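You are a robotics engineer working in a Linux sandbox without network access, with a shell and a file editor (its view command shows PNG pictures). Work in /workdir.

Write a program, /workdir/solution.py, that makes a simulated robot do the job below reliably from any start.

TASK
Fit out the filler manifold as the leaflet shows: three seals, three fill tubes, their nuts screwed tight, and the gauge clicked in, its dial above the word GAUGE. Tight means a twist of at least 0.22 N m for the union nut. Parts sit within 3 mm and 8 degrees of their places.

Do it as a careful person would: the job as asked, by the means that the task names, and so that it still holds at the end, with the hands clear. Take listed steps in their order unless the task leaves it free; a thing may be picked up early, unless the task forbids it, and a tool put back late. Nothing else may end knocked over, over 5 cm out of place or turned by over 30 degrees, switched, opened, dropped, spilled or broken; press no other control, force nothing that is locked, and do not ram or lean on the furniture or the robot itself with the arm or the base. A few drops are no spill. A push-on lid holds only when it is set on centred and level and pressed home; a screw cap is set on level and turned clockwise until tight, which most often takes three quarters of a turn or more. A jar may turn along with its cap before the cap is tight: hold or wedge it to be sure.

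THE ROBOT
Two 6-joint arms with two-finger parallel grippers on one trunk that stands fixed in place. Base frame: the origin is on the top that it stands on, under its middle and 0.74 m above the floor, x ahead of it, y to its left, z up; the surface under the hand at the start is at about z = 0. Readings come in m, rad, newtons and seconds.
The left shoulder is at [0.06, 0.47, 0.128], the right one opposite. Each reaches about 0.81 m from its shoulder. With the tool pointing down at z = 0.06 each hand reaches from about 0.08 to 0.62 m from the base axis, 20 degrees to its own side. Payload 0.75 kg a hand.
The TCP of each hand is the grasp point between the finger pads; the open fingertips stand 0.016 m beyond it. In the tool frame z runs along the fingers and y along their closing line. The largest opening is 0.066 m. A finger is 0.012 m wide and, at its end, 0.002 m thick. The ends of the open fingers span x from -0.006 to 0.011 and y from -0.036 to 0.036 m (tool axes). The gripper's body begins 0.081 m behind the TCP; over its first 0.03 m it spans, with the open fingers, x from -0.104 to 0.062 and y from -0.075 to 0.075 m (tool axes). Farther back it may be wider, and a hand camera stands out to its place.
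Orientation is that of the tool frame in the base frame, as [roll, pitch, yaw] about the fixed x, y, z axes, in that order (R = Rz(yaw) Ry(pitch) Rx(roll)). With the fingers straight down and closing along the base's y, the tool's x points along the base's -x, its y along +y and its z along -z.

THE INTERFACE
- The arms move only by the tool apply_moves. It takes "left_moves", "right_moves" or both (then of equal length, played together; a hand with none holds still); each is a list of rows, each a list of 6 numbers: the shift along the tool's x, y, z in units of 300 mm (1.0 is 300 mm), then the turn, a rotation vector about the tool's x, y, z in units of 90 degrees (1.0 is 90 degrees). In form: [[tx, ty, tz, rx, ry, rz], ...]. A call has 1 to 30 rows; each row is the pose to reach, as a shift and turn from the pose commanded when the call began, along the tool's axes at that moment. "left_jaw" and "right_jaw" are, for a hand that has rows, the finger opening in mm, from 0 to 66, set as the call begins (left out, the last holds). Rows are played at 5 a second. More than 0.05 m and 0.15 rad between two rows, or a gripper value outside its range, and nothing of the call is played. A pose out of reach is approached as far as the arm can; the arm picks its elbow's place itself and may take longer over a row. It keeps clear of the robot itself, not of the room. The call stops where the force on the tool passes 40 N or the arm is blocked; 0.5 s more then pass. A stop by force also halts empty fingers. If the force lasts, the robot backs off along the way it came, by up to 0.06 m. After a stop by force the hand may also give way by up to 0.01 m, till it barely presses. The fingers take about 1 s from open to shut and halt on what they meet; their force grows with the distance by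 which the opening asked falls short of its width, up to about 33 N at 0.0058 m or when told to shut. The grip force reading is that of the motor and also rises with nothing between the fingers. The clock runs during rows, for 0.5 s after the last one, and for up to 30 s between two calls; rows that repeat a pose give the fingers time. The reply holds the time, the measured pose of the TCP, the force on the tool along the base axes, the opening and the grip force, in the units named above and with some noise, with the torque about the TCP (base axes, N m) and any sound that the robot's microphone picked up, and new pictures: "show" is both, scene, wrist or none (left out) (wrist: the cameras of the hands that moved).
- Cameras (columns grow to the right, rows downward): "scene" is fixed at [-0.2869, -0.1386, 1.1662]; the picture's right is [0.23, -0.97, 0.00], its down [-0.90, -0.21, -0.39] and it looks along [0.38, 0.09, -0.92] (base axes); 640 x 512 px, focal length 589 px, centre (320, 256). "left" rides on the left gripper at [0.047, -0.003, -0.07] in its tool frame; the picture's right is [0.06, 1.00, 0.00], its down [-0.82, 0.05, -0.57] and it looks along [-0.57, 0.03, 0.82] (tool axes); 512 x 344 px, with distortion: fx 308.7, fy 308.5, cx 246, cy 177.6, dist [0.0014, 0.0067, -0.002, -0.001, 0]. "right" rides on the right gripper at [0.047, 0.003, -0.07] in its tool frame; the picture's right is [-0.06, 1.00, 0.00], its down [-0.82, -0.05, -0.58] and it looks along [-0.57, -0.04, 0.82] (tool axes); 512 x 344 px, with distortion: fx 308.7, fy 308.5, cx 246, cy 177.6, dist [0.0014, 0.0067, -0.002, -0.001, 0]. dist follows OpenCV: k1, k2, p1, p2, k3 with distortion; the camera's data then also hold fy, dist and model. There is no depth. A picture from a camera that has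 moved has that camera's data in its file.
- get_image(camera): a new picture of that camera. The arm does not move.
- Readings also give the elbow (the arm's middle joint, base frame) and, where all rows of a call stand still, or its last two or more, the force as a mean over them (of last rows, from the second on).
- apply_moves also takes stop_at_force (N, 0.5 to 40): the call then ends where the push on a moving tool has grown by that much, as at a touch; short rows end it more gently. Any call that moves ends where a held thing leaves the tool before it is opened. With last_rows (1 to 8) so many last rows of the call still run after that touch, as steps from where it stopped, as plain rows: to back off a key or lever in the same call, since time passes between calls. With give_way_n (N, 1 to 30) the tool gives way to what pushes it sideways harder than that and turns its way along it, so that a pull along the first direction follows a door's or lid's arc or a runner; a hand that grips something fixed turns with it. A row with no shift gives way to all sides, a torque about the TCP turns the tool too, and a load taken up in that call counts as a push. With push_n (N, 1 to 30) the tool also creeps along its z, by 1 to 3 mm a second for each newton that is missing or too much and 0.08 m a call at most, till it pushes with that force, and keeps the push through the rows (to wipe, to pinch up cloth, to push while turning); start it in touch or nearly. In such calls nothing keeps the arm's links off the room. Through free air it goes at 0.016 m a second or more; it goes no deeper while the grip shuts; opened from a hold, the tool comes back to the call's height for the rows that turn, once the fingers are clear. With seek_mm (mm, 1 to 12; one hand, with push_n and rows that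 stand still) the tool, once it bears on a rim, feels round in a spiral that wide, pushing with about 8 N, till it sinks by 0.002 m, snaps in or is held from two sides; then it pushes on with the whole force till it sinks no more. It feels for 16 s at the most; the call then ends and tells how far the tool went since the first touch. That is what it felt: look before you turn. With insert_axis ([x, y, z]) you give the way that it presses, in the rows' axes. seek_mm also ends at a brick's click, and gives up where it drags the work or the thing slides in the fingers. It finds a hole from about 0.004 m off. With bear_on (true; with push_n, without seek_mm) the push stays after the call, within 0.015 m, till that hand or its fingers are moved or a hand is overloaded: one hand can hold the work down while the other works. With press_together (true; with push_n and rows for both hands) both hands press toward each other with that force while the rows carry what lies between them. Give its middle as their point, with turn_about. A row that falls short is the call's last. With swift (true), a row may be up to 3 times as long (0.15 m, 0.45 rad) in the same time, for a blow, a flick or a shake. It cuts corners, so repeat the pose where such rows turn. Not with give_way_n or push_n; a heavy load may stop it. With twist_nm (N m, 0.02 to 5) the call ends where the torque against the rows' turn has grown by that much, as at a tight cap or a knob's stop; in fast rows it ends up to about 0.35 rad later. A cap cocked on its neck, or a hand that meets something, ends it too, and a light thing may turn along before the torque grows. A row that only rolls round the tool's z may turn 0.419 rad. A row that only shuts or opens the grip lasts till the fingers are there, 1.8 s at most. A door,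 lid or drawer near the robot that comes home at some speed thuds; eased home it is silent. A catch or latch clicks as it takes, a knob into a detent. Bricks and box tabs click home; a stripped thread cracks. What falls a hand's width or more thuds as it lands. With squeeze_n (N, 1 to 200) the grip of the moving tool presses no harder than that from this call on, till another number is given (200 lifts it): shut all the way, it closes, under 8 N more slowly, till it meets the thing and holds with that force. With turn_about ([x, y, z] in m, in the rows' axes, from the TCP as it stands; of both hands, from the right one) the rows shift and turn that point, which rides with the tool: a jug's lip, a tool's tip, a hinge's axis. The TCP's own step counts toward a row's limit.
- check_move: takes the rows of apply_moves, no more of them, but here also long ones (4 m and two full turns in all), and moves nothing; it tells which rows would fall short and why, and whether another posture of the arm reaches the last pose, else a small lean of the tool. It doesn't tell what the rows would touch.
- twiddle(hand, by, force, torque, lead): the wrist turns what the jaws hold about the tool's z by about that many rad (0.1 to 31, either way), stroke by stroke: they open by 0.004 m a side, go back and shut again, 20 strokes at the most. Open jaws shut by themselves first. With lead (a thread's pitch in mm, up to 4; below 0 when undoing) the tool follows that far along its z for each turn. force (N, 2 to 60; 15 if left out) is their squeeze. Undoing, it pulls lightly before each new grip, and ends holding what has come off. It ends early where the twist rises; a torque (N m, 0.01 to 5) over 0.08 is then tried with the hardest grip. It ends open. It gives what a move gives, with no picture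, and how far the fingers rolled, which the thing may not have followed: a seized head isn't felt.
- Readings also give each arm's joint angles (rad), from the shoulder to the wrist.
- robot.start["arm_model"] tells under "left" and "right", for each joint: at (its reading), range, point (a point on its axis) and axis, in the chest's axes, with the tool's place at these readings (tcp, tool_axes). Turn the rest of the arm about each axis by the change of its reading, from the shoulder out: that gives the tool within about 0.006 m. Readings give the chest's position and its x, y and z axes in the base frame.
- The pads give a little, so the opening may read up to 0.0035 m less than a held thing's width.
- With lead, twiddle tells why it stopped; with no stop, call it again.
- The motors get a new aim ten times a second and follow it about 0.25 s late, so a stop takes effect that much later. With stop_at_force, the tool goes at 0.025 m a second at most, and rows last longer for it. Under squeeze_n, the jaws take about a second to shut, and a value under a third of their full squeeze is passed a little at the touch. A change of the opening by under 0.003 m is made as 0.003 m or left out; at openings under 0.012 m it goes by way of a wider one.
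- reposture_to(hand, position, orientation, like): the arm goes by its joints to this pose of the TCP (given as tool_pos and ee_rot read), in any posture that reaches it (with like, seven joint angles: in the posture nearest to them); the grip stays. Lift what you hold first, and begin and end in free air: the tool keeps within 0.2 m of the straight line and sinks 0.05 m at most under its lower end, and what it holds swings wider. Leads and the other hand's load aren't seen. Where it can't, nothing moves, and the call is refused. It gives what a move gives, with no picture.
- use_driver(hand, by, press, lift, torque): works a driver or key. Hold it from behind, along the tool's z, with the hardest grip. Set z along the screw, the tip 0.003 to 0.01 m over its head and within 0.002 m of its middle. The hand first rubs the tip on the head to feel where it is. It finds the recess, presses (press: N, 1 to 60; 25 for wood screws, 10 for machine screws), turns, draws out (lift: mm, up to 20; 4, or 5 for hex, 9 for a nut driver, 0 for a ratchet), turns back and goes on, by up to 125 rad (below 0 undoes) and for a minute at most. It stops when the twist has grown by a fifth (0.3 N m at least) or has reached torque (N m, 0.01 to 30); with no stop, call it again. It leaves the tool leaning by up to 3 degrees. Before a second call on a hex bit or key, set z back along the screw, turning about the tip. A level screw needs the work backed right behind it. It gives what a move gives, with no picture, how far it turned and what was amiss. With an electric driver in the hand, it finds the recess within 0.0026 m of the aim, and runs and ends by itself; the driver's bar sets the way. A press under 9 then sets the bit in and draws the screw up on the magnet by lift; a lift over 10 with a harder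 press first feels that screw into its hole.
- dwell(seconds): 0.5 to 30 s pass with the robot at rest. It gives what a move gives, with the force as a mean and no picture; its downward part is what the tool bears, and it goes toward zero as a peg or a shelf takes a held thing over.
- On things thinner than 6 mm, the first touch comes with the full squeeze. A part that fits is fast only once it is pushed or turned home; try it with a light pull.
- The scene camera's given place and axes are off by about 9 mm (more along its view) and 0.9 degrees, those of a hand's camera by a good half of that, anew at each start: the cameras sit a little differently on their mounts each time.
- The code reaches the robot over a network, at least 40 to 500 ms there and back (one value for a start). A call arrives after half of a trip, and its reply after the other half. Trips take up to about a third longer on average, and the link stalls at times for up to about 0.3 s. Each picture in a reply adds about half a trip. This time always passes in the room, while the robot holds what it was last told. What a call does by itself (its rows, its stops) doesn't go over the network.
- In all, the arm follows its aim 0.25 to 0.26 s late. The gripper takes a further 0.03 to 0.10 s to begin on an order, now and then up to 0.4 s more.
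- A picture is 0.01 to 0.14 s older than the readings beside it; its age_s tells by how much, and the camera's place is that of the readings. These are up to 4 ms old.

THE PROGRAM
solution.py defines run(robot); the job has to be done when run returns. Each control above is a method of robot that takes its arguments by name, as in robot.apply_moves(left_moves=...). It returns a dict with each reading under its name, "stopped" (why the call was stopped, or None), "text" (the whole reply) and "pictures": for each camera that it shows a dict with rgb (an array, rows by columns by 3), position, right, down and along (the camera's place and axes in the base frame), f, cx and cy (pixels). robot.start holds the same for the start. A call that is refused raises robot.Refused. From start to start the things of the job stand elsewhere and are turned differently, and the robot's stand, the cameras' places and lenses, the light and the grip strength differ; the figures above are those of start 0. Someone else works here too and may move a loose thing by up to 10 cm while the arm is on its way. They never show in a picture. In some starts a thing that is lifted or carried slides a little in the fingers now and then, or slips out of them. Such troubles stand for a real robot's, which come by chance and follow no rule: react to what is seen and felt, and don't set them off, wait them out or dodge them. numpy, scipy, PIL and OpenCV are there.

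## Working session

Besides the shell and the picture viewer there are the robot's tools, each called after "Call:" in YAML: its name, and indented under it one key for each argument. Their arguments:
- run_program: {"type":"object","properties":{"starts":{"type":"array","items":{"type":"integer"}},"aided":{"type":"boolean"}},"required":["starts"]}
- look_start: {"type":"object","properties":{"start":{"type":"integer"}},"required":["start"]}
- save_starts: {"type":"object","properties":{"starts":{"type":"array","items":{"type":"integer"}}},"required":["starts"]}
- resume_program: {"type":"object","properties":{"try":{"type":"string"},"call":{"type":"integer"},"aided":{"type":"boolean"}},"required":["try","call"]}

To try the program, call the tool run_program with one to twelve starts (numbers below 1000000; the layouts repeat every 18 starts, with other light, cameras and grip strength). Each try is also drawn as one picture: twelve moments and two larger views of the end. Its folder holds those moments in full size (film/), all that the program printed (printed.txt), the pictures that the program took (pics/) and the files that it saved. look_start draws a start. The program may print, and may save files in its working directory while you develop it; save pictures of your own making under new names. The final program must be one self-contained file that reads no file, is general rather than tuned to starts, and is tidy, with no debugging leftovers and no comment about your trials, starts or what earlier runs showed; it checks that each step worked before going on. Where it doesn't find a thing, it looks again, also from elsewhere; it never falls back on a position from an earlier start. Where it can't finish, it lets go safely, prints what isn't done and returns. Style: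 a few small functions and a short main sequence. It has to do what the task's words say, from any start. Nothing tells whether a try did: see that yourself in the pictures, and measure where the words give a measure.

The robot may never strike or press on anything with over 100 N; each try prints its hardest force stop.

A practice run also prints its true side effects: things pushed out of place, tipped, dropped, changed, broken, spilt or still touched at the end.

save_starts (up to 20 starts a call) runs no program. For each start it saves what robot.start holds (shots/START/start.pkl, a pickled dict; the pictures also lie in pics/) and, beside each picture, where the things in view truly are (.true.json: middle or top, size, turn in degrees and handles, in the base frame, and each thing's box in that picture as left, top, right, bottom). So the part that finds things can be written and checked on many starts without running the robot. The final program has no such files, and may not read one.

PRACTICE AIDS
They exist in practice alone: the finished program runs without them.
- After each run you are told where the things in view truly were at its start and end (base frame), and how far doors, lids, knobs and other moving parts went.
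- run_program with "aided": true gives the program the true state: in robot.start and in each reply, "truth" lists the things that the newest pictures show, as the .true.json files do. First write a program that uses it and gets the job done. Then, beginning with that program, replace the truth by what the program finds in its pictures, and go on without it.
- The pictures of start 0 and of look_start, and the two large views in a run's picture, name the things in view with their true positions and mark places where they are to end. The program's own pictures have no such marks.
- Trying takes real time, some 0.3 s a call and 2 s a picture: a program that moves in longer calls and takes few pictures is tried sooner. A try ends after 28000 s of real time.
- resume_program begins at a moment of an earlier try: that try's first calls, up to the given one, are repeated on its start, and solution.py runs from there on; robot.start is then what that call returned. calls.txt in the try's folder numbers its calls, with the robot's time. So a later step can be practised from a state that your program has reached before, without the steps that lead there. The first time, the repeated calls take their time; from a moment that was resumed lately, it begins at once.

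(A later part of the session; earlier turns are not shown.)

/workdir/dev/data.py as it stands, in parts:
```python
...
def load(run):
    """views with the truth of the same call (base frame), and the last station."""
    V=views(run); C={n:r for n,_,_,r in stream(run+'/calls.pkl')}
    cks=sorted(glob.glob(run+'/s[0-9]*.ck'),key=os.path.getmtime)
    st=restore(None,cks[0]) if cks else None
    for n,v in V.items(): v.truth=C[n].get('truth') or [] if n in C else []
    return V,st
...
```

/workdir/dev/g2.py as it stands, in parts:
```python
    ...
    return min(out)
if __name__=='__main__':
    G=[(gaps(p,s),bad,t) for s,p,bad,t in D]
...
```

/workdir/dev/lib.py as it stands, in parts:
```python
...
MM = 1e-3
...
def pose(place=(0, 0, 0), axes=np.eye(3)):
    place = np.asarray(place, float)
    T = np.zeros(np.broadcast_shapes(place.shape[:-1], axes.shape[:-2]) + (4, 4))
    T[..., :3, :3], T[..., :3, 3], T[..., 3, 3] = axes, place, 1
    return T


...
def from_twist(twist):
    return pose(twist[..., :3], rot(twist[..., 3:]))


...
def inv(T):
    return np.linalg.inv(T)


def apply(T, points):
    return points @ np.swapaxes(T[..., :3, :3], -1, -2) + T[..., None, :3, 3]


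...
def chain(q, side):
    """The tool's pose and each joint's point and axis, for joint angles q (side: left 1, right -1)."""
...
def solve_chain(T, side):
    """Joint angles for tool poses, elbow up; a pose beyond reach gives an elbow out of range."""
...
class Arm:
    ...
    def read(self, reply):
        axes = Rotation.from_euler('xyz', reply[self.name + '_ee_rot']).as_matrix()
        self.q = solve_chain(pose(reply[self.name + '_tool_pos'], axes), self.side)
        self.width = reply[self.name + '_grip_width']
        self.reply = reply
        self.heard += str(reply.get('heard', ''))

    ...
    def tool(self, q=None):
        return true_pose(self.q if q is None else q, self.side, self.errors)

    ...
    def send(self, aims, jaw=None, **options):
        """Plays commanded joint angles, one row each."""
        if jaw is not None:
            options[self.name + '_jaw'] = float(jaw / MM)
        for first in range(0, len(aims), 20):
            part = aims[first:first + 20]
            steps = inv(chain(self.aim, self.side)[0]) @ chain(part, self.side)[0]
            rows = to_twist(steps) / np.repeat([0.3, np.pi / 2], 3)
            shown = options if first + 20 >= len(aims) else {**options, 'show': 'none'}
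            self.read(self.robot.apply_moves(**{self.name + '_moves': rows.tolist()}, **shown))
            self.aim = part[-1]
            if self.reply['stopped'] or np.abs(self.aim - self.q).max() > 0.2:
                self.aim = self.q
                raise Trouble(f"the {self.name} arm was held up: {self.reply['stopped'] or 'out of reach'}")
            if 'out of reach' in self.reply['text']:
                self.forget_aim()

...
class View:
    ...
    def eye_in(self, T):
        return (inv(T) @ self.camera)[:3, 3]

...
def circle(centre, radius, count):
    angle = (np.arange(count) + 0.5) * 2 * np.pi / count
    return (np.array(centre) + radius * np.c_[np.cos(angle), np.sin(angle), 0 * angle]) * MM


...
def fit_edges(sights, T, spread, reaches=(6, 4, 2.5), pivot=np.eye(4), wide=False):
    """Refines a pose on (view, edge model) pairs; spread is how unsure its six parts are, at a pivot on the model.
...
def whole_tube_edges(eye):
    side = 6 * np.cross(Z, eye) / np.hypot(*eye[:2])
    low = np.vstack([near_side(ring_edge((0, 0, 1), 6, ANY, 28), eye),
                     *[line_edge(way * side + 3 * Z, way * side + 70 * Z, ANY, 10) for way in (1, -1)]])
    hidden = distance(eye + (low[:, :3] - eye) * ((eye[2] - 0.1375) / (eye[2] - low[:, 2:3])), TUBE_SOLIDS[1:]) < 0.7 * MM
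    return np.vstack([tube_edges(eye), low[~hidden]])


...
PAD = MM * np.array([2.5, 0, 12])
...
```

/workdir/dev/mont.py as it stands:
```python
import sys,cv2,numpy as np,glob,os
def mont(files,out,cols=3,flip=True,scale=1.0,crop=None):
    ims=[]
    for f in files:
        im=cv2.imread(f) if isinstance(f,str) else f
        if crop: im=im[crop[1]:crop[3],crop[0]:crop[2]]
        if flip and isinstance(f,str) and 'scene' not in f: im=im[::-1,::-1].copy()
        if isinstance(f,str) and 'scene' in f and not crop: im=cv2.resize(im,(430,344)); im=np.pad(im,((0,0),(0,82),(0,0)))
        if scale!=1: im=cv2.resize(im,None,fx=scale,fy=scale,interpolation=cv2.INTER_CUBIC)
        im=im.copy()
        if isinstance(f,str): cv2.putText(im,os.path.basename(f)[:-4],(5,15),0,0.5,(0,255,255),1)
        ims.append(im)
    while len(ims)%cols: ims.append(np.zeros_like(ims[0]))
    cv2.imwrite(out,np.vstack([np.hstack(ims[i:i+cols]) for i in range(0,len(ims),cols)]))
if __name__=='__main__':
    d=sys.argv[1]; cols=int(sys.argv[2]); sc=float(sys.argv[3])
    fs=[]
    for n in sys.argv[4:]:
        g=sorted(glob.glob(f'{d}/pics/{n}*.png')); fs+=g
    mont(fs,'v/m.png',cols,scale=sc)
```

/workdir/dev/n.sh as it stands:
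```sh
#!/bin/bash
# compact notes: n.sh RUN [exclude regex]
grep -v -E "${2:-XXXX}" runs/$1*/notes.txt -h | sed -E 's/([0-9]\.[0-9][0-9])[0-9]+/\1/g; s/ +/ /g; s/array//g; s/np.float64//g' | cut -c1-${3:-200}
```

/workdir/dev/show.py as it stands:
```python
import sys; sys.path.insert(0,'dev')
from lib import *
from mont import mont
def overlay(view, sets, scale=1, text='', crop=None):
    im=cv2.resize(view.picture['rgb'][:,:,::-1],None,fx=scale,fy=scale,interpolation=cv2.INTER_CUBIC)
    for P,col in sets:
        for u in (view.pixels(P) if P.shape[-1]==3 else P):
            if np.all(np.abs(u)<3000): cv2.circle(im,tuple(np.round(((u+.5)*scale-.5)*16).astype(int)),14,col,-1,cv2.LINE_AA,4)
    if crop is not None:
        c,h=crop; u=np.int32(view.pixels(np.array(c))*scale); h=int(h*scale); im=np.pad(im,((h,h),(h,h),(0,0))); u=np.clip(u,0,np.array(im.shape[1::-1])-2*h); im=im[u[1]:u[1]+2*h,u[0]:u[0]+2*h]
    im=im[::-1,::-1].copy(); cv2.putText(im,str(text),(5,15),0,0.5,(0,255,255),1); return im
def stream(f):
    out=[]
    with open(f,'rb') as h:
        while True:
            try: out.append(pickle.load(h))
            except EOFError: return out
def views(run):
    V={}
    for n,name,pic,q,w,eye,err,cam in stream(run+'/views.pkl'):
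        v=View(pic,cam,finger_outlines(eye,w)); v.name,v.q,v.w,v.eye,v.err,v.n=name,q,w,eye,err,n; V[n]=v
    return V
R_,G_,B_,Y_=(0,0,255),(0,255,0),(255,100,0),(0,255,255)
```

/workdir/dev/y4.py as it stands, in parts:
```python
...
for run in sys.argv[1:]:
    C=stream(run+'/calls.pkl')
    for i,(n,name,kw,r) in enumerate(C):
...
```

```bash
cd /workdir; for s in 33 10 8; do echo "#### $s"; dev/n.sh 029_start$s 'sight|solve|CHECK|\] eye|fixture|survey|^ |again|shut' 150 | awk '/===== the tube/{p=1} /===== setting/{p=0} p' | awk '/sink/{c++; if(c>3)next} !/sink/{c=0} 1' | grep -v "  down" | head -44; done
```

```text
#### 33
[91] ===== the tube of head 3
[91] plan tube -0.20 left pitch 64.00 [ 2.01 -0.09 2.33 -0.83 1.69 -0.69] [ 1.56 0.34 1.65 -1.33 0.76 -1.40]
[98] settle 1 [-0.17 -0.18 0.23]
[101] in hand [0.6, 0.62, 0.35] [ -1.72 0.06 4.40 -2.70 -15.61 -6.36] w 0.01 TRUE (([ 2. , 0.5, -3.1]), 1) 
[102] in hand [0.53, 0.54, 0.51] [ -1.41 0.00 1.88 1.27 -10.60 3.81] w 0.01 TRUE (([ 4.4, 0.3, -4.9]), 1) 
[103] in hand [0.49, 0.51, 0.33] [ 0.19 -0.19 -0.27 -1.45 7.98 -5.14] w 0.01 TRUE (([ 3.9, 0.5, -5. ]), 2) 
[104] in hand [0.55, 0.52, 0.53] [-0.29 0.07 0.49 1.51 -9.20 4.72] w 0.01 TRUE (([ 4.5, 1.5, -5. ]), 1) 
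[104] drift 1.0 [0.16 0.29 0.00] [0.29 0.29 0.15 ]
[111] settle 6 [-0.84 -0.19 0.32]
[112] sink [ -3.08 -1.29 130.12] [-0.9, 1.0, 3.6]
[113] sink [ -2.95 -2.32 128.9 ] [-1.8, -7.6, 7.5]
[114] sink [ -2.95 -2.45 128.89] [-1.2, -6.0, 3.1]
[115] landed on the rim [0. 0. 0.]
[117] in hand [0.56, 0.53, 0.28] [ 0.02 0.00 0.03 2.07 -5.06 2.39] w 0.01 TRUE (([ 3.8, 0.7, -5.2]), 1) 
[118] in hand [0.52, 0.52, 0.55] [ -0.71 0.13 1.24 -0.47 -28.83 -3.18] w 0.01 TRUE (([ 5.5, 0.1, -4.5]), 1) 
[118] drift 1.0 [0.27 0.25 0.00] [0.25 0.19 0.15 ]
[123] settle 4 [ 0.19 -0.23 0.53]
[124] sink [ -2.50 -0.21 131.65] [0.1, -0.8, 3.7]
[125] sink [ -2.06 -1.80 128.99] [-1.7, 1.7, 5.4]
[126] sink [ -1.56 -2.19 128.17] [-0.9, -13.0, 2.3]
[128] down [ -0.16 0.16 111.82] [0.4, -17.6, 1.2]
[129] down [-0.99 0.98 89.38] [0.3, -1.2, 3.2]
[130] down [-0.88 0.03 69.10] [0.2, -0.5, 3.7]
[131] down [-1.13 0.16 50.81] [1.5, -1.5, 4.3]
[132] down [-0.99 -0.62 29.56 ] [0.9, 0.0, 3.5]
[133] down [-0.51 -1.22 11.48] [1.0, -4.0, 4.5]
[134] sink [-0.30 -0.28 5.46] [0.4, 8.0, 1.0]
[135] sink [-1.36 -0.23 -1.04] [0.0, 1.6, 2.2]
[135] down [-1.36 -0.23 -1.04]
[137] tube home? 0.70 [ 0.57 -0.04 -1.99 0.00 -0.00 0. ] ([0.21, -0.08, 0.10], 0, -140.0)
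[137] ===== the tube of head 2
[137] plan tube -0.20 left pitch 64.00 [ 1.71 -0.06 2.30 -0.91 1.62 -0.76] [ 1.64 0.29 1.73 -1.24 1.13 -1.24]
[142] settle 2 [-0.30 0.09 0.11 ]
[145] in hand [0.82, 0.77, 0.78] [ -1.59 0.17 2.99 -3.63 -11.47 -5.09] w 0.01 TRUE (([ 1.5, -0.4, -3. ]), 0) 
[146] in hand [0.59, 0.66, 0.51] [ 0.60 -0.02 -0.49 0.71 -6.14 1.44] w 0.01 TRUE (([ 1.5, -1. , -2.2]), 1) 
[146] drift 1.0 [ 0.33 -0.00 0. ] [0.15 0.11 0.15 ]
[151] settle 4 [-0.40 0.29 -0.26]
[152] sink [ -2.68 1.43 130.69] [-1.4, -2.4, 6.0]
[153] sink [ 1.48 -0.60 130.63] [-1.3, 0.3, 8.4]
[154] sink [ 1.52 -0.48 130.55] [0.2, -9.6, 7.5]
[154] landed on the rim [0. 0. 0.]
[156] in hand [0.75, 0.83, 0.72] [ 0.87 -0.04 -0.64 -0.67 -32.59 2.06] w 0.01 TRUE (([ 1.4, -0.6, -1.8]), 1) 
[157] in hand [0.55, 0.68, 0.64] [ -0.38 0.02 0.84 1.68 -19.78 4.44] w 0.01 TRUE (([ 1.8, -0.1, -1.3]), 1) 
[157] drift 1.0 [ 0.14 -0.14 0.00] [0.15 0.12 0.15 ]
#### 10
[109] ===== the tube of head 3
[109] plan tube -0.22 left pitch 64.0 [0.19 0.09 2.08 0.90 1.67 0.75] [1.01 0.43 1.50 1.26 0.98 1.35]
[116] settle 2 [ 0.14 0.28 -0.37]
[119] in hand [0.77, 0.79, 0.21] [-1.69 0.09 4.36 -0.52 -9.46 -1.06] w 0.01 TRUE (([ 2.9, 1.7, -3.5]), 0) 
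[120] in hand [0.65, 0.7, 0.72] [-0.02 0.03 0.26 -2.20 -2.88 -4.29 ] w 0.01 TRUE (([ 2.2, 1.1, -2.9]), 1) 
[120] drift 0.83 [0.02 0.16 0.00] [0.23 0.39 0.15 ]
[122] settle 1 [-0.30 -0.12 -1.09]
[123] sink [ 1.45 1.25 129.42] [1.8, -1.4, 5.2]
[124] sink [ 0.17 0.92 121.47] [0.0, -0.1, 2.7]
[125] down [ 0.65 2.02 112.16] [10.6, -18.3, 3.6]
[126] down [ 1.13 3.76 88.52] [0.2, -0.1, 3.5]
[127] down [ 0.70 2.52 70.69] [1.8, -2.0, 5.1]
[128] down [ 1.24 2.54 49.69] [1.2, -2.2, 4.1]
[129] down [-0.00 1.60 30.90] [1.9, -2.2, 4.9]
[130] down [ 0.05 1.03 11.10] [2.2, -2.1, 4.3]
[131] sink [-0.07 2.75 2.00] [-7.3, 12.4, -0.8]
[132] sink [ 0.04 2.09 -2.84] [-8.6, 16.1, 0.7]
[132] down [ 0.04 2.09 -2.84]
[134] tube home? 0.65 [ 0.22 0.28 -0.16 -0.00 -0.00 0. ] ([0.21, -0.08, 0.10], 0, -83.0)
[134] ===== the tube of head 2
[134] plan tube -0.16 left pitch 64.0 [ 2.01 -0.08 2.31 -0.83 1.71 -0.74] [ 1.62 0.21 1.85 -1.34 0.95 -1.29]
[140] settle 1 [-0.32 -0.24 0.94]
[143] in hand [0.58, 0.61, 0.55] [-0.91 0.11 4.35 -0.50 -7.07 -2.26 ] w 0.01 TRUE (([ 1.2, 1.5, -3.6]), 0) 
[144] in hand [0.73, 0.7, 0.71] [ -1.75 0.07 3.29 -0.56 -38.45 -1.02] w 0.01 TRUE (([ 4. , 0.6, -4.3]), 1) 
[145] in hand [0.63, 0.55, 0.62] [ 1.11 -0.00 -2.35 -2.45 37.53 -3.79] w 0.01 TRUE (([ 1.7, -0.1, -4.5]), 3) 
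[146] in hand [0.71, 0.77, 0.73] [ -1.27 0.00 2.34 2.03 -31.93 2.39] w 0.01 TRUE (([ 4.7, 0.2, -5. ]), 1) 
[147] in hand [0.61, 0.53, 0.62] [ 1.11 -0.01 -2.23 -1.45 31.19 -1.90] w 0.01 TRUE (([ 2. , 0.7, -5. ]), 2) 
[148] in hand [0.7, 0.47, 0.51] [ 0.03 -0.05 -0.00 2.51 -4.97 3.98] w 0.01 TRUE (([ 2.5, 0.5, -4.8]), 1) 
[148] drift 1.0 [-0.43 0.45 -0.00] [0.17 0.11 0.14]
[153] settle 4 [0.25 0.11 0.08]
[154] sink [ -3.34 0.79 130.81] [2.0, 9.3, -2.5]
[155] sink [ -1.37 -1.27 130.83] [-1.8, -1.5, 10.3]
[156] sink [ -1.10 -1.58 130.86] [0.0, -2.2, 7.0]
[156] landed on the rim [0. 0. 0.]
[158] in hand [0.67, 0.65, 0.67] [ 0.31 0.00 -0.28 2.85 -19.3 6.46] w 0.01 TRUE (([ 1.6, 0.7, -4.3]), 1) 
[159] in hand [0.68, 0.48, 0.52] [ -0.66 0.00 1.31 0.36 -18.56 2.58 ] w 0.01 TRUE (([ 3. , 0.7, -4.4]), 1) 
[159] drift 0.97 [-0.61 0.71 0.00] [0.09 0.11 0.14]
[166] settle 6 [-0.09 -0.81 0.40]
[167] sink [ -2.40 0.68 131.27] [1.3, 1.5, 2.1]
[168] sink [ -1.92 1.39 126.01] [-0.9, -2.3, 5.2]
[169] down [ -3.26 1.95 111.43] [-1.4, -14.5, 1.9]
[170] down [-3.97 2.33 90.07 ] [-1.2, -2.2, 4.6]
[171] down [-4.19 2.23 71.25] [-1.4, -2.8, 3.9]
[172] down [-3.33 1.21 48.91] [-1.3, -1.7, 4.1]
#### 8
[111] ===== the tube of head 3
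[111] plan tube -0.19 left pitch 64.0 [ 2.03 -0.08 2.30 -0.83 1.67 -0.75] [ 1.65 0.53 1.32 -1.20 1.15 -1.45]
[116] settle 1 [0.21 0.17 0.4 ]
[119] in hand [0.58, 0.56, 0.55] [ -2.31 0.26 5.94 -2.34 -13.89 -3.07] w 0.01 TRUE (([ 0.9, 1.3, -7. ]), 0) 
[120] in hand [0.65, 0.59, 0.41] [ -0.83 -0.01 1.56 0.49 -14.28 0.93] w 0.01 TRUE (([ 2.5, 1.1, -8.1]), 1) 
[120] drift 1.0 [-0.79 -0.87 -0.01] [0.08 0.10 0.14]
[127] settle 6 [-0.12 -0.06 1.16]
[128] sink [ -2.72 0.01 131.64] [-0.5, -3.4, 5.4]
[129] sink [ -0.39 -1.80 130.21] [-1.6, -0.9, 7.5]
[130] sink [ -0.29 -1.71 130.29 ] [-1.1, -17.3, 12.5]
[131] landed on the rim [0. 0. 0.]
[133] in hand [0.56, 0.58, 0.57] [ -0.24 0.03 0.79 -1.82 -19.57 -1.96] w 0.01 TRUE (([ 1.1, 1.2, -7.7]), 0) 
[134] in hand [0.68, 0.62, 0.56] [ -0.75 0.02 1.43 2.33 -20.98 4.60] w 0.01 TRUE (([ 3.1, 1.2, -7.6]), 1) 
[134] drift 1.0 [-0.83 -0.77 0.01] [0.14 0.10 0.14]
[136] settle 1 [ 0.08 0.17 -1.84 ]
[137] sink [ -2.26 -0.73 129.41] [-1.2, -0.8, 5.4]
[138] sink [ 0.39 -1.88 129.48] [0.0, 3.0, 5.6]
[139] sink [ 0.25 -1.75 129.83] [-1.6, -19.5, 8.3]
[139] landed on the rim [0. 0. 0.]
[141] in hand [0.7, 0.7, 0.37] [ 0.22 -0.01 -0.17 -0.23 -17.44 1.43] w 0.01 TRUE (([ 0.9, 1.1, -7.8]), 0) 
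[142] in hand [0.79, 0.58, 0.58] [ -0.86 0.03 1.74 -0.46 -23.29 1.45] w 0.01 TRUE (([ 3.8, 0.8, -7.9]), 1) 
[142] drift 1.0 [-0.83 -0.65 -0. ] [0.14 0.09 0.14]
[148] settle 5 [ 0.24 0.00 -0.19 ]
[149] sink [ -3.76 0.59 130.01] [0.0, -1.4, 5.9]
[150] sink [ -1.97 0.53 122.97 ] [-0.3, -0.5, 3.3]
[151] down [ -0.91 -0.71 114.93] [-1.9, -23.3, 4.9]
[152] down [-2.06 -0.12 92.50] [0.8, -2.9, 4.7]
[153] down [-1.96 -0.37 70.28 ] [-0.3, -2.3, 4.0]
[154] down [-1.53 -1.08 53.78] [0.6, -9.8, 3.0]
[155] down [-1.22 -1.25 29.79] [0.7, -1.3, 4.2]
[156] down [-0.62 -1.97 12.51] [0.7, -4.8, 5.0]
[157] sink [-0.34 -1.39 8.07] [1.7, 3.0, 1.5]
[158] sink [-0.45 -1.76 4.41] [0.1, -6.4, 5.0]
[159] sink [-0.43 -1.88 0.50] [0.1, -7.0, 5.3]
[160] down [-0.09 -2.67 -1.86]
[162] tube home? 0.72 [ 0.67 0.13 -0.83 0.00 -0.00 -0. ] ([0.21, -0.08, 0.10], 0, -122.0)
[162] ===== the tube of head 2
[162] plan tube -0.17 left pitch 63.99 [0.26 0.15 2.00 0.81 1.72 0.70] [0.90 0.54 1.31 1.07 1.54 1.18]
[169] settle 2 [ 0.05 0.29 -0.07]
[172] in hand [0.51, 0.58, 0.49] [-5.26 0.33 6.26 -4.76 -2.53 -8.11] w 0.01 TRUE (([ 2.7, 1.3, -1.5]), 1) 
[173] in hand [0.67, 0.57, 0.57] [-0.30 0.02 0.65 2.02 -4.96 3.56] w 0.01 TRUE (([ 3.5, 1.5, -2.2]), 1) 
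[173] drift 1.0 [-0.01 0.02 0.02] [0.1 0.08 0.14]
[180] settle 6 [-0.91 0.72 -1.07]
[181] sink [ 4.45 1.38 130.74] [3.5, -2.3, 8.5]
```

```bash
cd /workdir; cat > dev/y7.py <<'E'
import sys,glob; sys.path.insert(0,'dev')
from show import *
import lib; lib.note=lambda *a:None
ims=[]
for arg in sys.argv[1:]:
    run,ns=arg.split(':'); run='runs/'+run
    V=views(run); H={n:held for n,name,held in stream(run+'/held.pkl')}; N=sorted(H)
    for n in map(int,ns.split(',')):
        v=V[n]; tool=v.camera@inv(v.eye); held=H[n]
        T,share,_=fit_edges([(v,whole_tube_edges)],tool@held,[3*MM,.7*MM,3*MM,.015,.05,.015],(8,4,2.5),inv(held)@pose(PAD))
        im=overlay(v,[(apply(tool@held,whole_tube_edges(v.eye_in(tool@held))[:,:3]),R_),(apply(T,whole_tube_edges(v.eye_in(T))[:,:3]),G_)],2,'%s %d %.2f'%(run[-2:],n,share))
        ims.append(im[:,330:730])
mont(ims,'v/m.png',4)
E
python3 dev/y7.py 029_start33:110,111,117,118 029_start8:126,127,178,179 && echo ok; grep -n "in hand" runs/029_start33/notes.txt runs/029_start8/notes.txt | cut -c1-60 | head -0
```

```text
Traceback (most recent call last):
  File "/workdir/dev/y7.py", line 9, in <module>
    v=V[n]; tool=v.camera@inv(v.eye); held=H[n]
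      ~^^^
KeyError: 110
```

```bash
cd /workdir; python3 dev/y7.py 029_start33:101,102,145,146 029_start8:119,120,172,173 && echo ok
```

```text
ok
```

View /workdir/v/m.png

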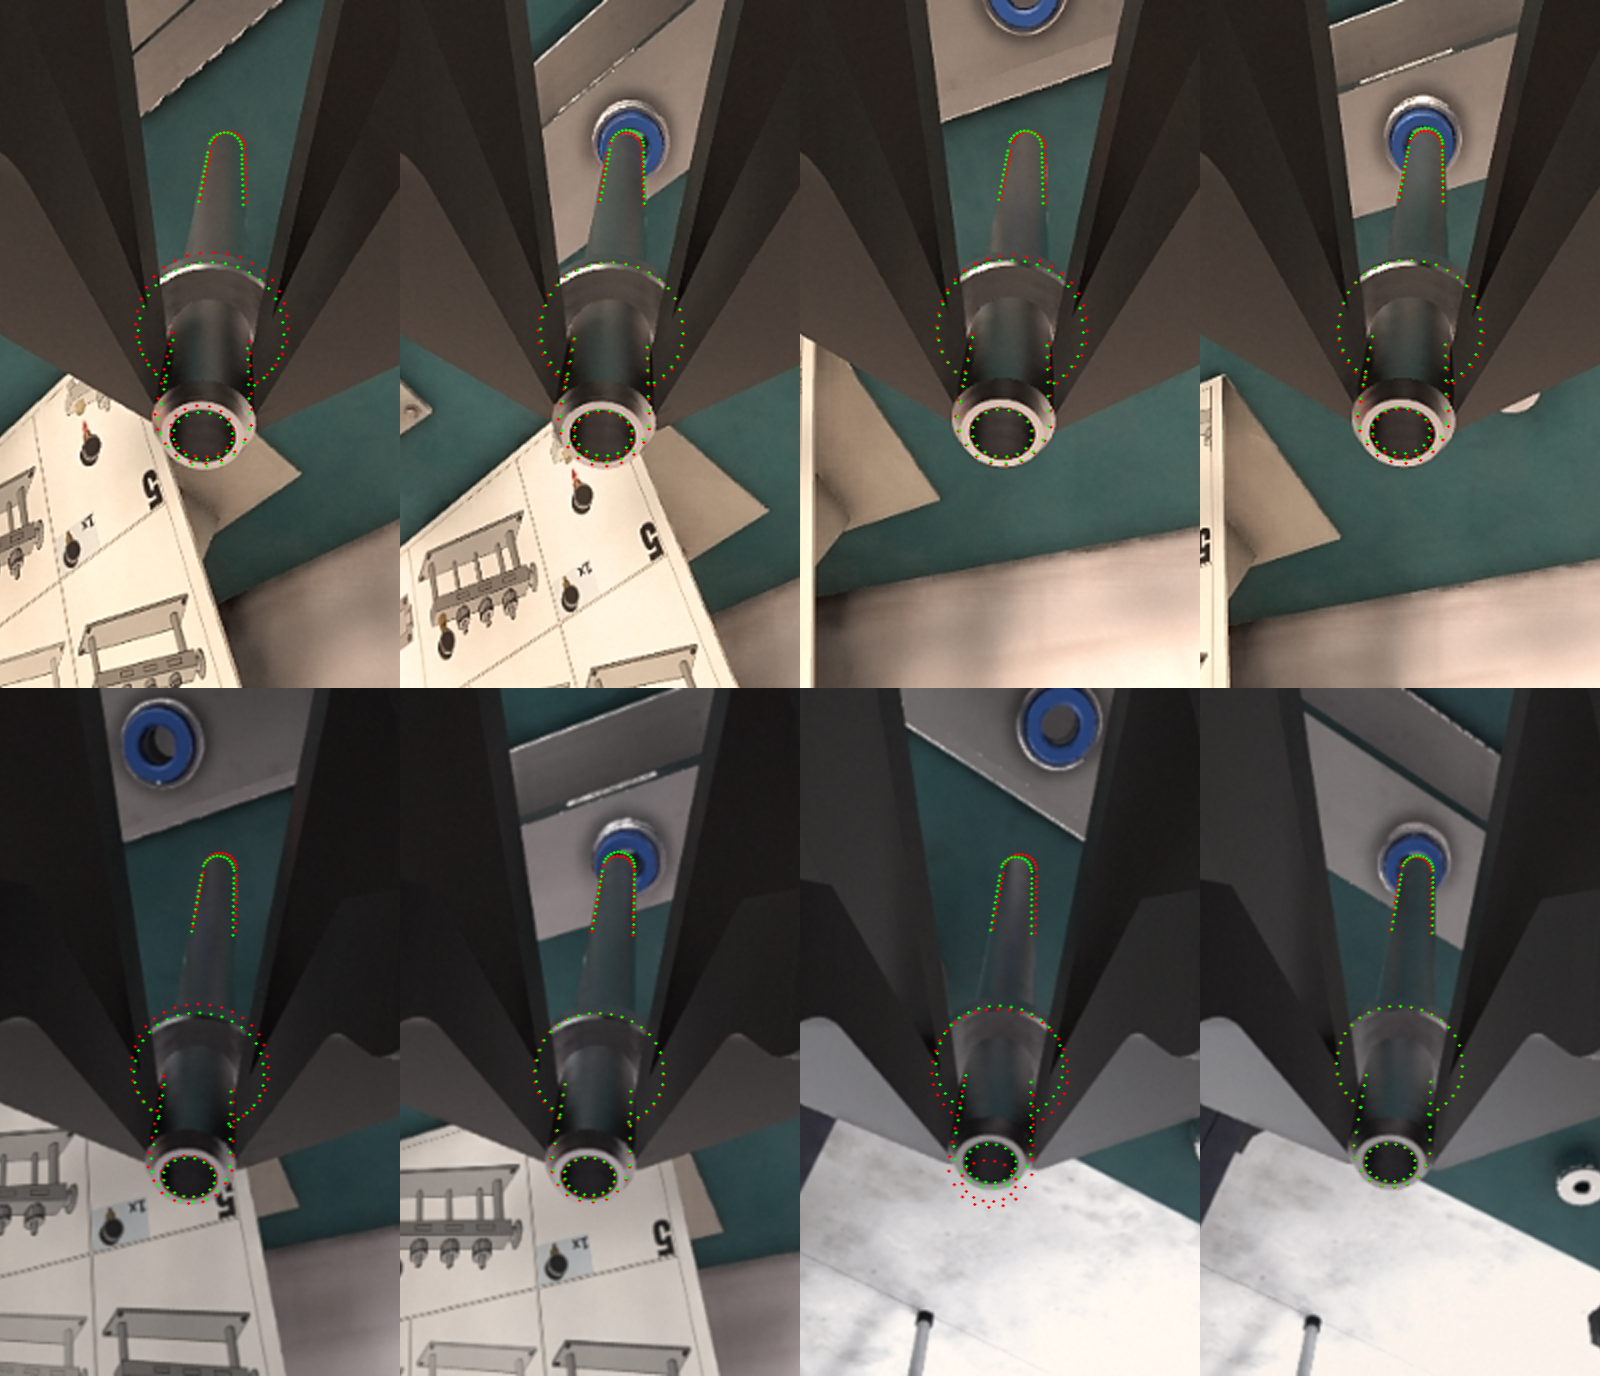

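```bash
cd /workdir; cat > dev/y8.py <<'E'
import sys,glob; sys.path.insert(0,'dev')
from show import *
np.set_printoptions(precision=1,suppress=True,linewidth=200)
def track(run,a):
    side=1 if a=='left' else -1
    C=stream(run+'/calls.pkl'); out=[]; cmd=None
    for n,name,kw,r in C:
        q=solve_chain(pose(r[a+'_tool_pos'],Rotation.from_euler('xyz',r[a+'_ee_rot']).as_matrix()),side)
        if cmd is None: cmd=chain(q,side)[0]
        if a+'_moves' in kw:
            cmd=cmd@from_twist(np.array(kw[a+'_moves'][-1])*np.repeat([0.3,np.pi/2],3))
            if r['stopped']: cmd=chain(q,side)[0]
            out.append((n,solve_chain(cmd,side),q,len(kw[a+'_moves']),bool(r['stopped']) or 'out of reach' in r['text']))
    return out
if __name__=='__main__':
  for arg in sys.argv[1:]:
    run,a,b=arg.split(':'); T=track('runs/'+run,'left'); print(run)
    for (n0,c0,q0,_,_),(n,c,q,k,_) in zip(T,T[1:]):
        if int(a)<=n<=int(b): print(n,k,'dcmd',(c-c0)/MM,'dq',(q-q0)/MM,'lag',(c-q)/MM)
E
python3 dev/y8.py 029_start33:105:113 029_start33:119:125 029_start8:121:129 029_start8:174:182
```

```text
029_start33
105 2 dcmd [ -6.2   2.1  30.1 -10.7 -14.5  21.2] dq [ -4.2   4.2  20.2 -19.6  -7.7  27.9] lag [-4.8 -1.2 -8.5  5.4 -5.7 -2.2]
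106 2 dcmd [ 4.3  4.1 -3.8  0.2  1.3  5.5] dq [-0.8  7.4 -0.5  2.5 -0.9 -3.1] lag [  0.3  -4.5 -11.8   3.   -3.5   6.5]
107 2 dcmd [  0.  -30.5   0.2  -0.1  -0.8   1.1] dq [-0.2 -3.6 -1.4 -1.4  0.6  3.8] lag [  0.5 -31.4 -10.2   4.3  -4.9   3.7]
108 2 dcmd [ 2.6 29.8 -1.1  0.2  5.1 -2.7] dq [0.1 3.6 1.4 0.5 1.1 1.1] lag [  3.   -5.2 -12.7   3.9  -0.9  -0.1]
109 2 dcmd [  0.1 -30.    1.   -1.6  -5.5  -0.4] dq [ 0.2 -3.3 -0.7  0.9 -0.2 -3.2] lag [  2.9 -31.9 -10.9   1.5  -6.2   2.8]
110 2 dcmd [ 0.3 22.6 -0.7  0.8 -0.3  1.3] dq [ 0.2 -0.8  0.8 -0.9 -3.7  2.3] lag [  3.   -8.5 -12.3   3.3  -2.8   1.8]
111 2 dcmd [ 0.5  4.   0.3  0.1  6.2 -2.1] dq [ 5.1  3.6 -2.9 -4.   7.6  1.1] lag [-1.6 -8.1 -9.1  7.3 -4.2 -1.4]
112 2 dcmd [-4.3  9.2 14.1 12.6 -6.6  9.7] dq [-1.8  9.   6.   7.7 -7.4  6.5] lag [-4.1 -7.9 -1.  12.3 -3.4  1.8]
113 2 dcmd [-4.1 -5.3 10.2  0.1 -8.8  7. ] dq [-3.1 -0.1  3.6  2.4 -9.1  0.5] lag [ -5.2 -13.    5.6  10.   -3.2   8.3]
029_start33
119 2 dcmd [ -8.8 -31.   30.6  -6.6 -13.4  12.7] dq [-6.5 -2.6 10.5  1.2  2.9  2.9] lag [ -7.2 -35.1   1.2  -1.9 -13.5   6.2]
120 2 dcmd [-1.7 36.7 -9.2  2.2 -1.1  2.9] dq [-1.3  5.8  1.9 -6.7 -8.2  8.5] lag [-7.7 -4.1 -9.8  6.9 -6.4  0.5]
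121 2 dcmd [ 2.9 -3.8  0.9  0.4  9.8  4.1] dq [ 0.4  1.2 -1.9  1.4  9.5 -1.1] lag [-5.2 -9.2 -7.   5.9 -6.1  5.7]
122 2 dcmd [-0.2  0.  -0.9 -1.5 -7.3  2.2] dq [ 0.3  1.2 -0.7 -0.8  0.8  1.3] lag [ -5.7 -10.4  -7.2   5.2 -14.3   6.5]
123 2 dcmd [ -0.8 -17.9  10.6  -1.5  -3.5   3. ] dq [-0.2 -1.1  2.5 -3.  -4.6  6.5] lag [ -6.3 -27.2   1.    6.7 -13.1   3. ]
124 2 dcmd [-0.3 22.1  8.4 12.2 -1.9  5.6] dq [-0.8  4.6  8.1  7.4 -2.8 11.4] lag [ -5.9  -9.7   1.3  11.5 -12.2  -2.8]
125 2 dcmd [-4.7  9.6  9.   0.5 -7.1  7. ] dq [ -0.5   2.8   6.7  -7.4 -10.2   6.1] lag [-10.1  -2.8   3.6  19.3  -9.1  -1.8]
029_start8
121 2 dcmd [ -6.2 -37.2  35.1  -0.7 -14.3  16.4] dq [ -4.9 -13.   32.4  -5.6  -7.7  23.9] lag [ -9.1 -32.1   8.7   6.7 -10.7   0.4]
122 2 dcmd [ 4.6 37.3  6.   3.7  3.4  7.9] dq [ 0.4  3.4  7.2  5.  -0.   7. ] lag [-4.8  1.8  7.6  5.3 -7.2  1.3]
123 2 dcmd [ -2.4 -18.1  -7.3  -3.9  -4.4  -2.7] dq [-0.6 -2.8 -1.  -0.6 -4.9 -6.1] lag [ -6.6 -13.6   1.3   2.   -6.6   4.7]
124 2 dcmd [ 0.7 19.  -0.4  2.   7.7  3.5] dq [-0.   4.7 -2.6  0.7  2.9  4.4] lag [-5.8  0.8  3.6  3.4 -1.9  3.8]
125 2 dcmd [  0.  -16.2  -1.5  -1.6   2.3  -3.2] dq [ 0.6  0.5 -1.  -1.1  9.1 -5.9] lag [ -6.5 -16.    3.1   2.9  -8.7   6.5]
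126 2 dcmd [-0.   2.3 -0.5 -0.2 -9.8  5.6] dq [ -0.6   0.5  -2.    1.3 -13.9   5.9] lag [ -5.9 -14.2   4.6   1.5  -4.6   6.1]
127 2 dcmd [ -0.4 -19.7  12.3  -0.3   8.2  -3.2] dq [ 0.4 -7.5 10.8 -1.7  1.8  2.6] lag [ -6.6 -26.4   6.    2.9   1.8   0.4]
128 2 dcmd [-0.  35.9  8.7 17.3 -6.1  8.8] dq [-0.4  7.5  4.1 10.9 -0.1  3.8] lag [-6.2  2.  10.6  9.3 -4.2  5.4]
129 2 dcmd [-4.9  7.4  7.2  3.1 -4.5  8.8] dq [ -0.7   0.7   9.6 -10.5  -7.6  14.3] lag [-10.4   8.6   8.2  22.8  -1.1  -0.1]
029_start8
174 2 dcmd [  7.8 -36.9  41.8  -5.3 -15.9 -23.7] dq [  9.9  -7.   26.6  -4.5  -6.5 -11.2] lag [  3.  -24.5  12.6   0.1 -11.3 -10.7]
175 2 dcmd [-5.5 41.5  2.1 -2.2  2.3 -9.5] dq [ -0.1   9.6   6.1  -6.   -2.7 -12.4] lag [-2.4  7.5  8.5  3.9 -6.3 -7.8]
176 2 dcmd [  0.1 -34.7   0.7   2.1   1.5  -4.3] dq [ -6.4  -4.5   3.4   4.1   0.7 -10.3] lag [  4.  -22.7   5.7   1.9  -5.4  -1.8]
177 2 dcmd [ 4.9 33.2 -4.9 -1.9  2.   2.7] dq [ 3.7  6.5 -1.1 -4.3  3.3  3.3] lag [ 5.3  3.9  1.9  4.2 -6.8 -2.5]
178 2 dcmd [ -0.3 -34.5  -0.5   2.9  -6.4  -2.6] dq [ -0.   -7.3   0.4   3.8  -5.2 -10.3] lag [  4.9 -23.3   1.    3.3  -7.9   5.3]
179 2 dcmd [-1.4 33.5  1.1 -3.1  9.4  5.7] dq [-0.1  4.4 -0.7 -4.3  2.   5.4] lag [ 3.7  5.8  2.8  4.5 -0.5  5.5]
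180 2 dcmd [  1.9 -34.1   9.4   3.   -6.5   2.2] dq [-0.3 -3.1  9.2  4.3 -0.3  1.1] lag [  5.8 -25.2   3.    3.3  -6.7   6.6]
181 2 dcmd [ -0.8  37.3   9.  -24.3  -3.7 -15.4] dq [  0.5   1.3   5.5 -22.7  -9.9  -4.6] lag [ 4.5 10.8  6.4  1.7 -0.5 -4.3]
182 2 dcmd [  7.2   1.   12.7  -6.9  -1.7 -10. ] dq [ 0.2  3.4  0.8  8.8  1.1 -3.5] lag [ 11.5   8.3  18.3 -14.1  -3.2 -10.8]
```

```bash
cd /workdir; python3 - <<'E'
import json,glob
f=glob.glob('shots/0/pics/*scene*.true.json')[0]
for t in json.load(open(f))['things']:
    if t['name'] in('fill tube',): print(t); break
E
cat > dev/y9.py <<'E'
import sys,glob; sys.path.insert(0,'dev')
from show import *
ims=[]
for s in sys.argv[1:]:
    run='runs/029_start'+s
    V=views(run); H=[(n,held) for n,name,held in stream(run+'/held.pkl') if name=='tube']
    n,held=H[0]; v=V[n]; T=v.camera@inv(v.eye)@held
    v.picture=dict(v.picture,rgb=np.uint8(255*(v.picture['rgb']/255.)**0.65))
    ims.append(overlay(v,[(apply(T,circle((0,0,165),3.8,24)),R_),(apply(T,circle((0,0,165),6,32)),G_),(apply(T,circle((0,0,139),12,48)),Y_),(apply(T,circle((0,0,139),6,24)),Y_)],4,'%s %d'%(s,n),crop=(apply(T,np.array([[0,0,.149]]))[0],66)))
mont(ims,'v/m.png',3)
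E
python3 dev/y9.py 33 10 14 11 20 35 && echo ok
```

```text
{'name': 'fill tube', 'centre': [0.135, 0.26, 0.089], 'size': [0.024, 0.024, 0.165], 'yaw': -90.0, 'tilt': 0, 'foot_top_z': [0.006, 0.171], 'box': [143, 214, 157, 229]}
ok
```

View /workdir/v/m.png

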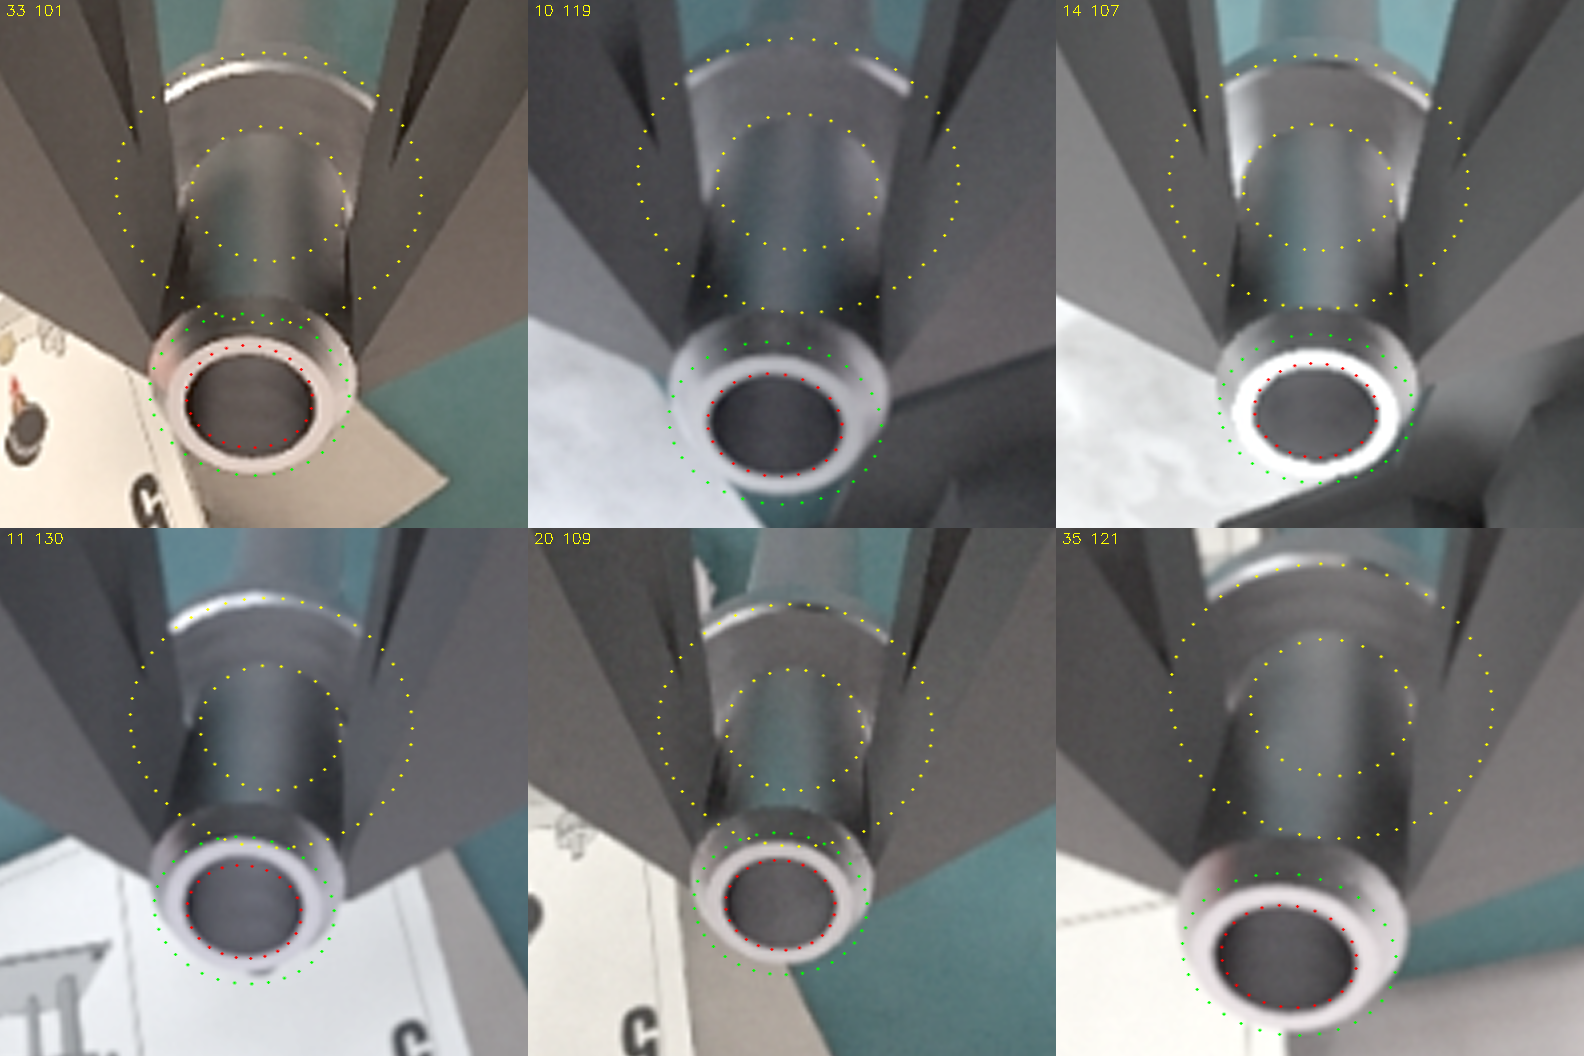

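```bash
cd /workdir; cat > dev/y10.py <<'E'
import sys,glob; sys.path.insert(0,'dev')
from y8 import *
D=[];M=[]
for run in sorted(glob.glob('runs/029*'))[:6]:
    T=track(run,'left')
    for (n0,c0,q0,_,s0),(n,c,q,k,s) in zip(T,T[1:]):
        if np.abs(c-c0).max()<1e-5 and not s and n>10: D.append(q-q0)
D=np.array(D)/MM; print(len(D),'rest: median abs',np.median(abs(D),0),'rms',np.sqrt((D**2).mean(0)))
C=stream('runs/029_start33/calls.pkl')
for n,name,kw,r in C[1:5]: print(n,r['left_tool_pos'],r['left_ee_rot'],r['left_joint angles'] if 'left_joint angles' in r else list(r), r['pictures'].get('left',{}).get('along'))
E
python3 dev/y10.py
```

```text
152 rest: median abs [0.4 0.8 0.9 1.  1.2 0.7] rms [1.4 3.  2.2 3.1 2.9 2.7]
2 [0.2945, 0.264, 0.3321] [2.743, -0.143, 0.949] [0.864, -0.353, 0.0, 1.639, -0.223, 1.497, -1.382] None
3 [0.1244, 0.1093, 0.3642] [3.138, -0.786, -1.04] [1.597, -0.367, 0.0, 1.681, -0.417, 1.154, -2.552] [ 0.1 -0.2 -1. ]
4 [0.1237, 0.1096, 0.3641] [3.14, -0.783, -1.05] [1.597, -0.367, 0.0, 1.681, -0.412, 1.154, -2.56] [ 0.1 -0.2 -1. ]
5 [0.1237, 0.1094, 0.3644] [3.14, -0.787, -1.051] [1.597, -0.368, 0.0, 1.682, -0.414, 1.15, -2.56] [ 0.1 -0.2 -1. ]
```

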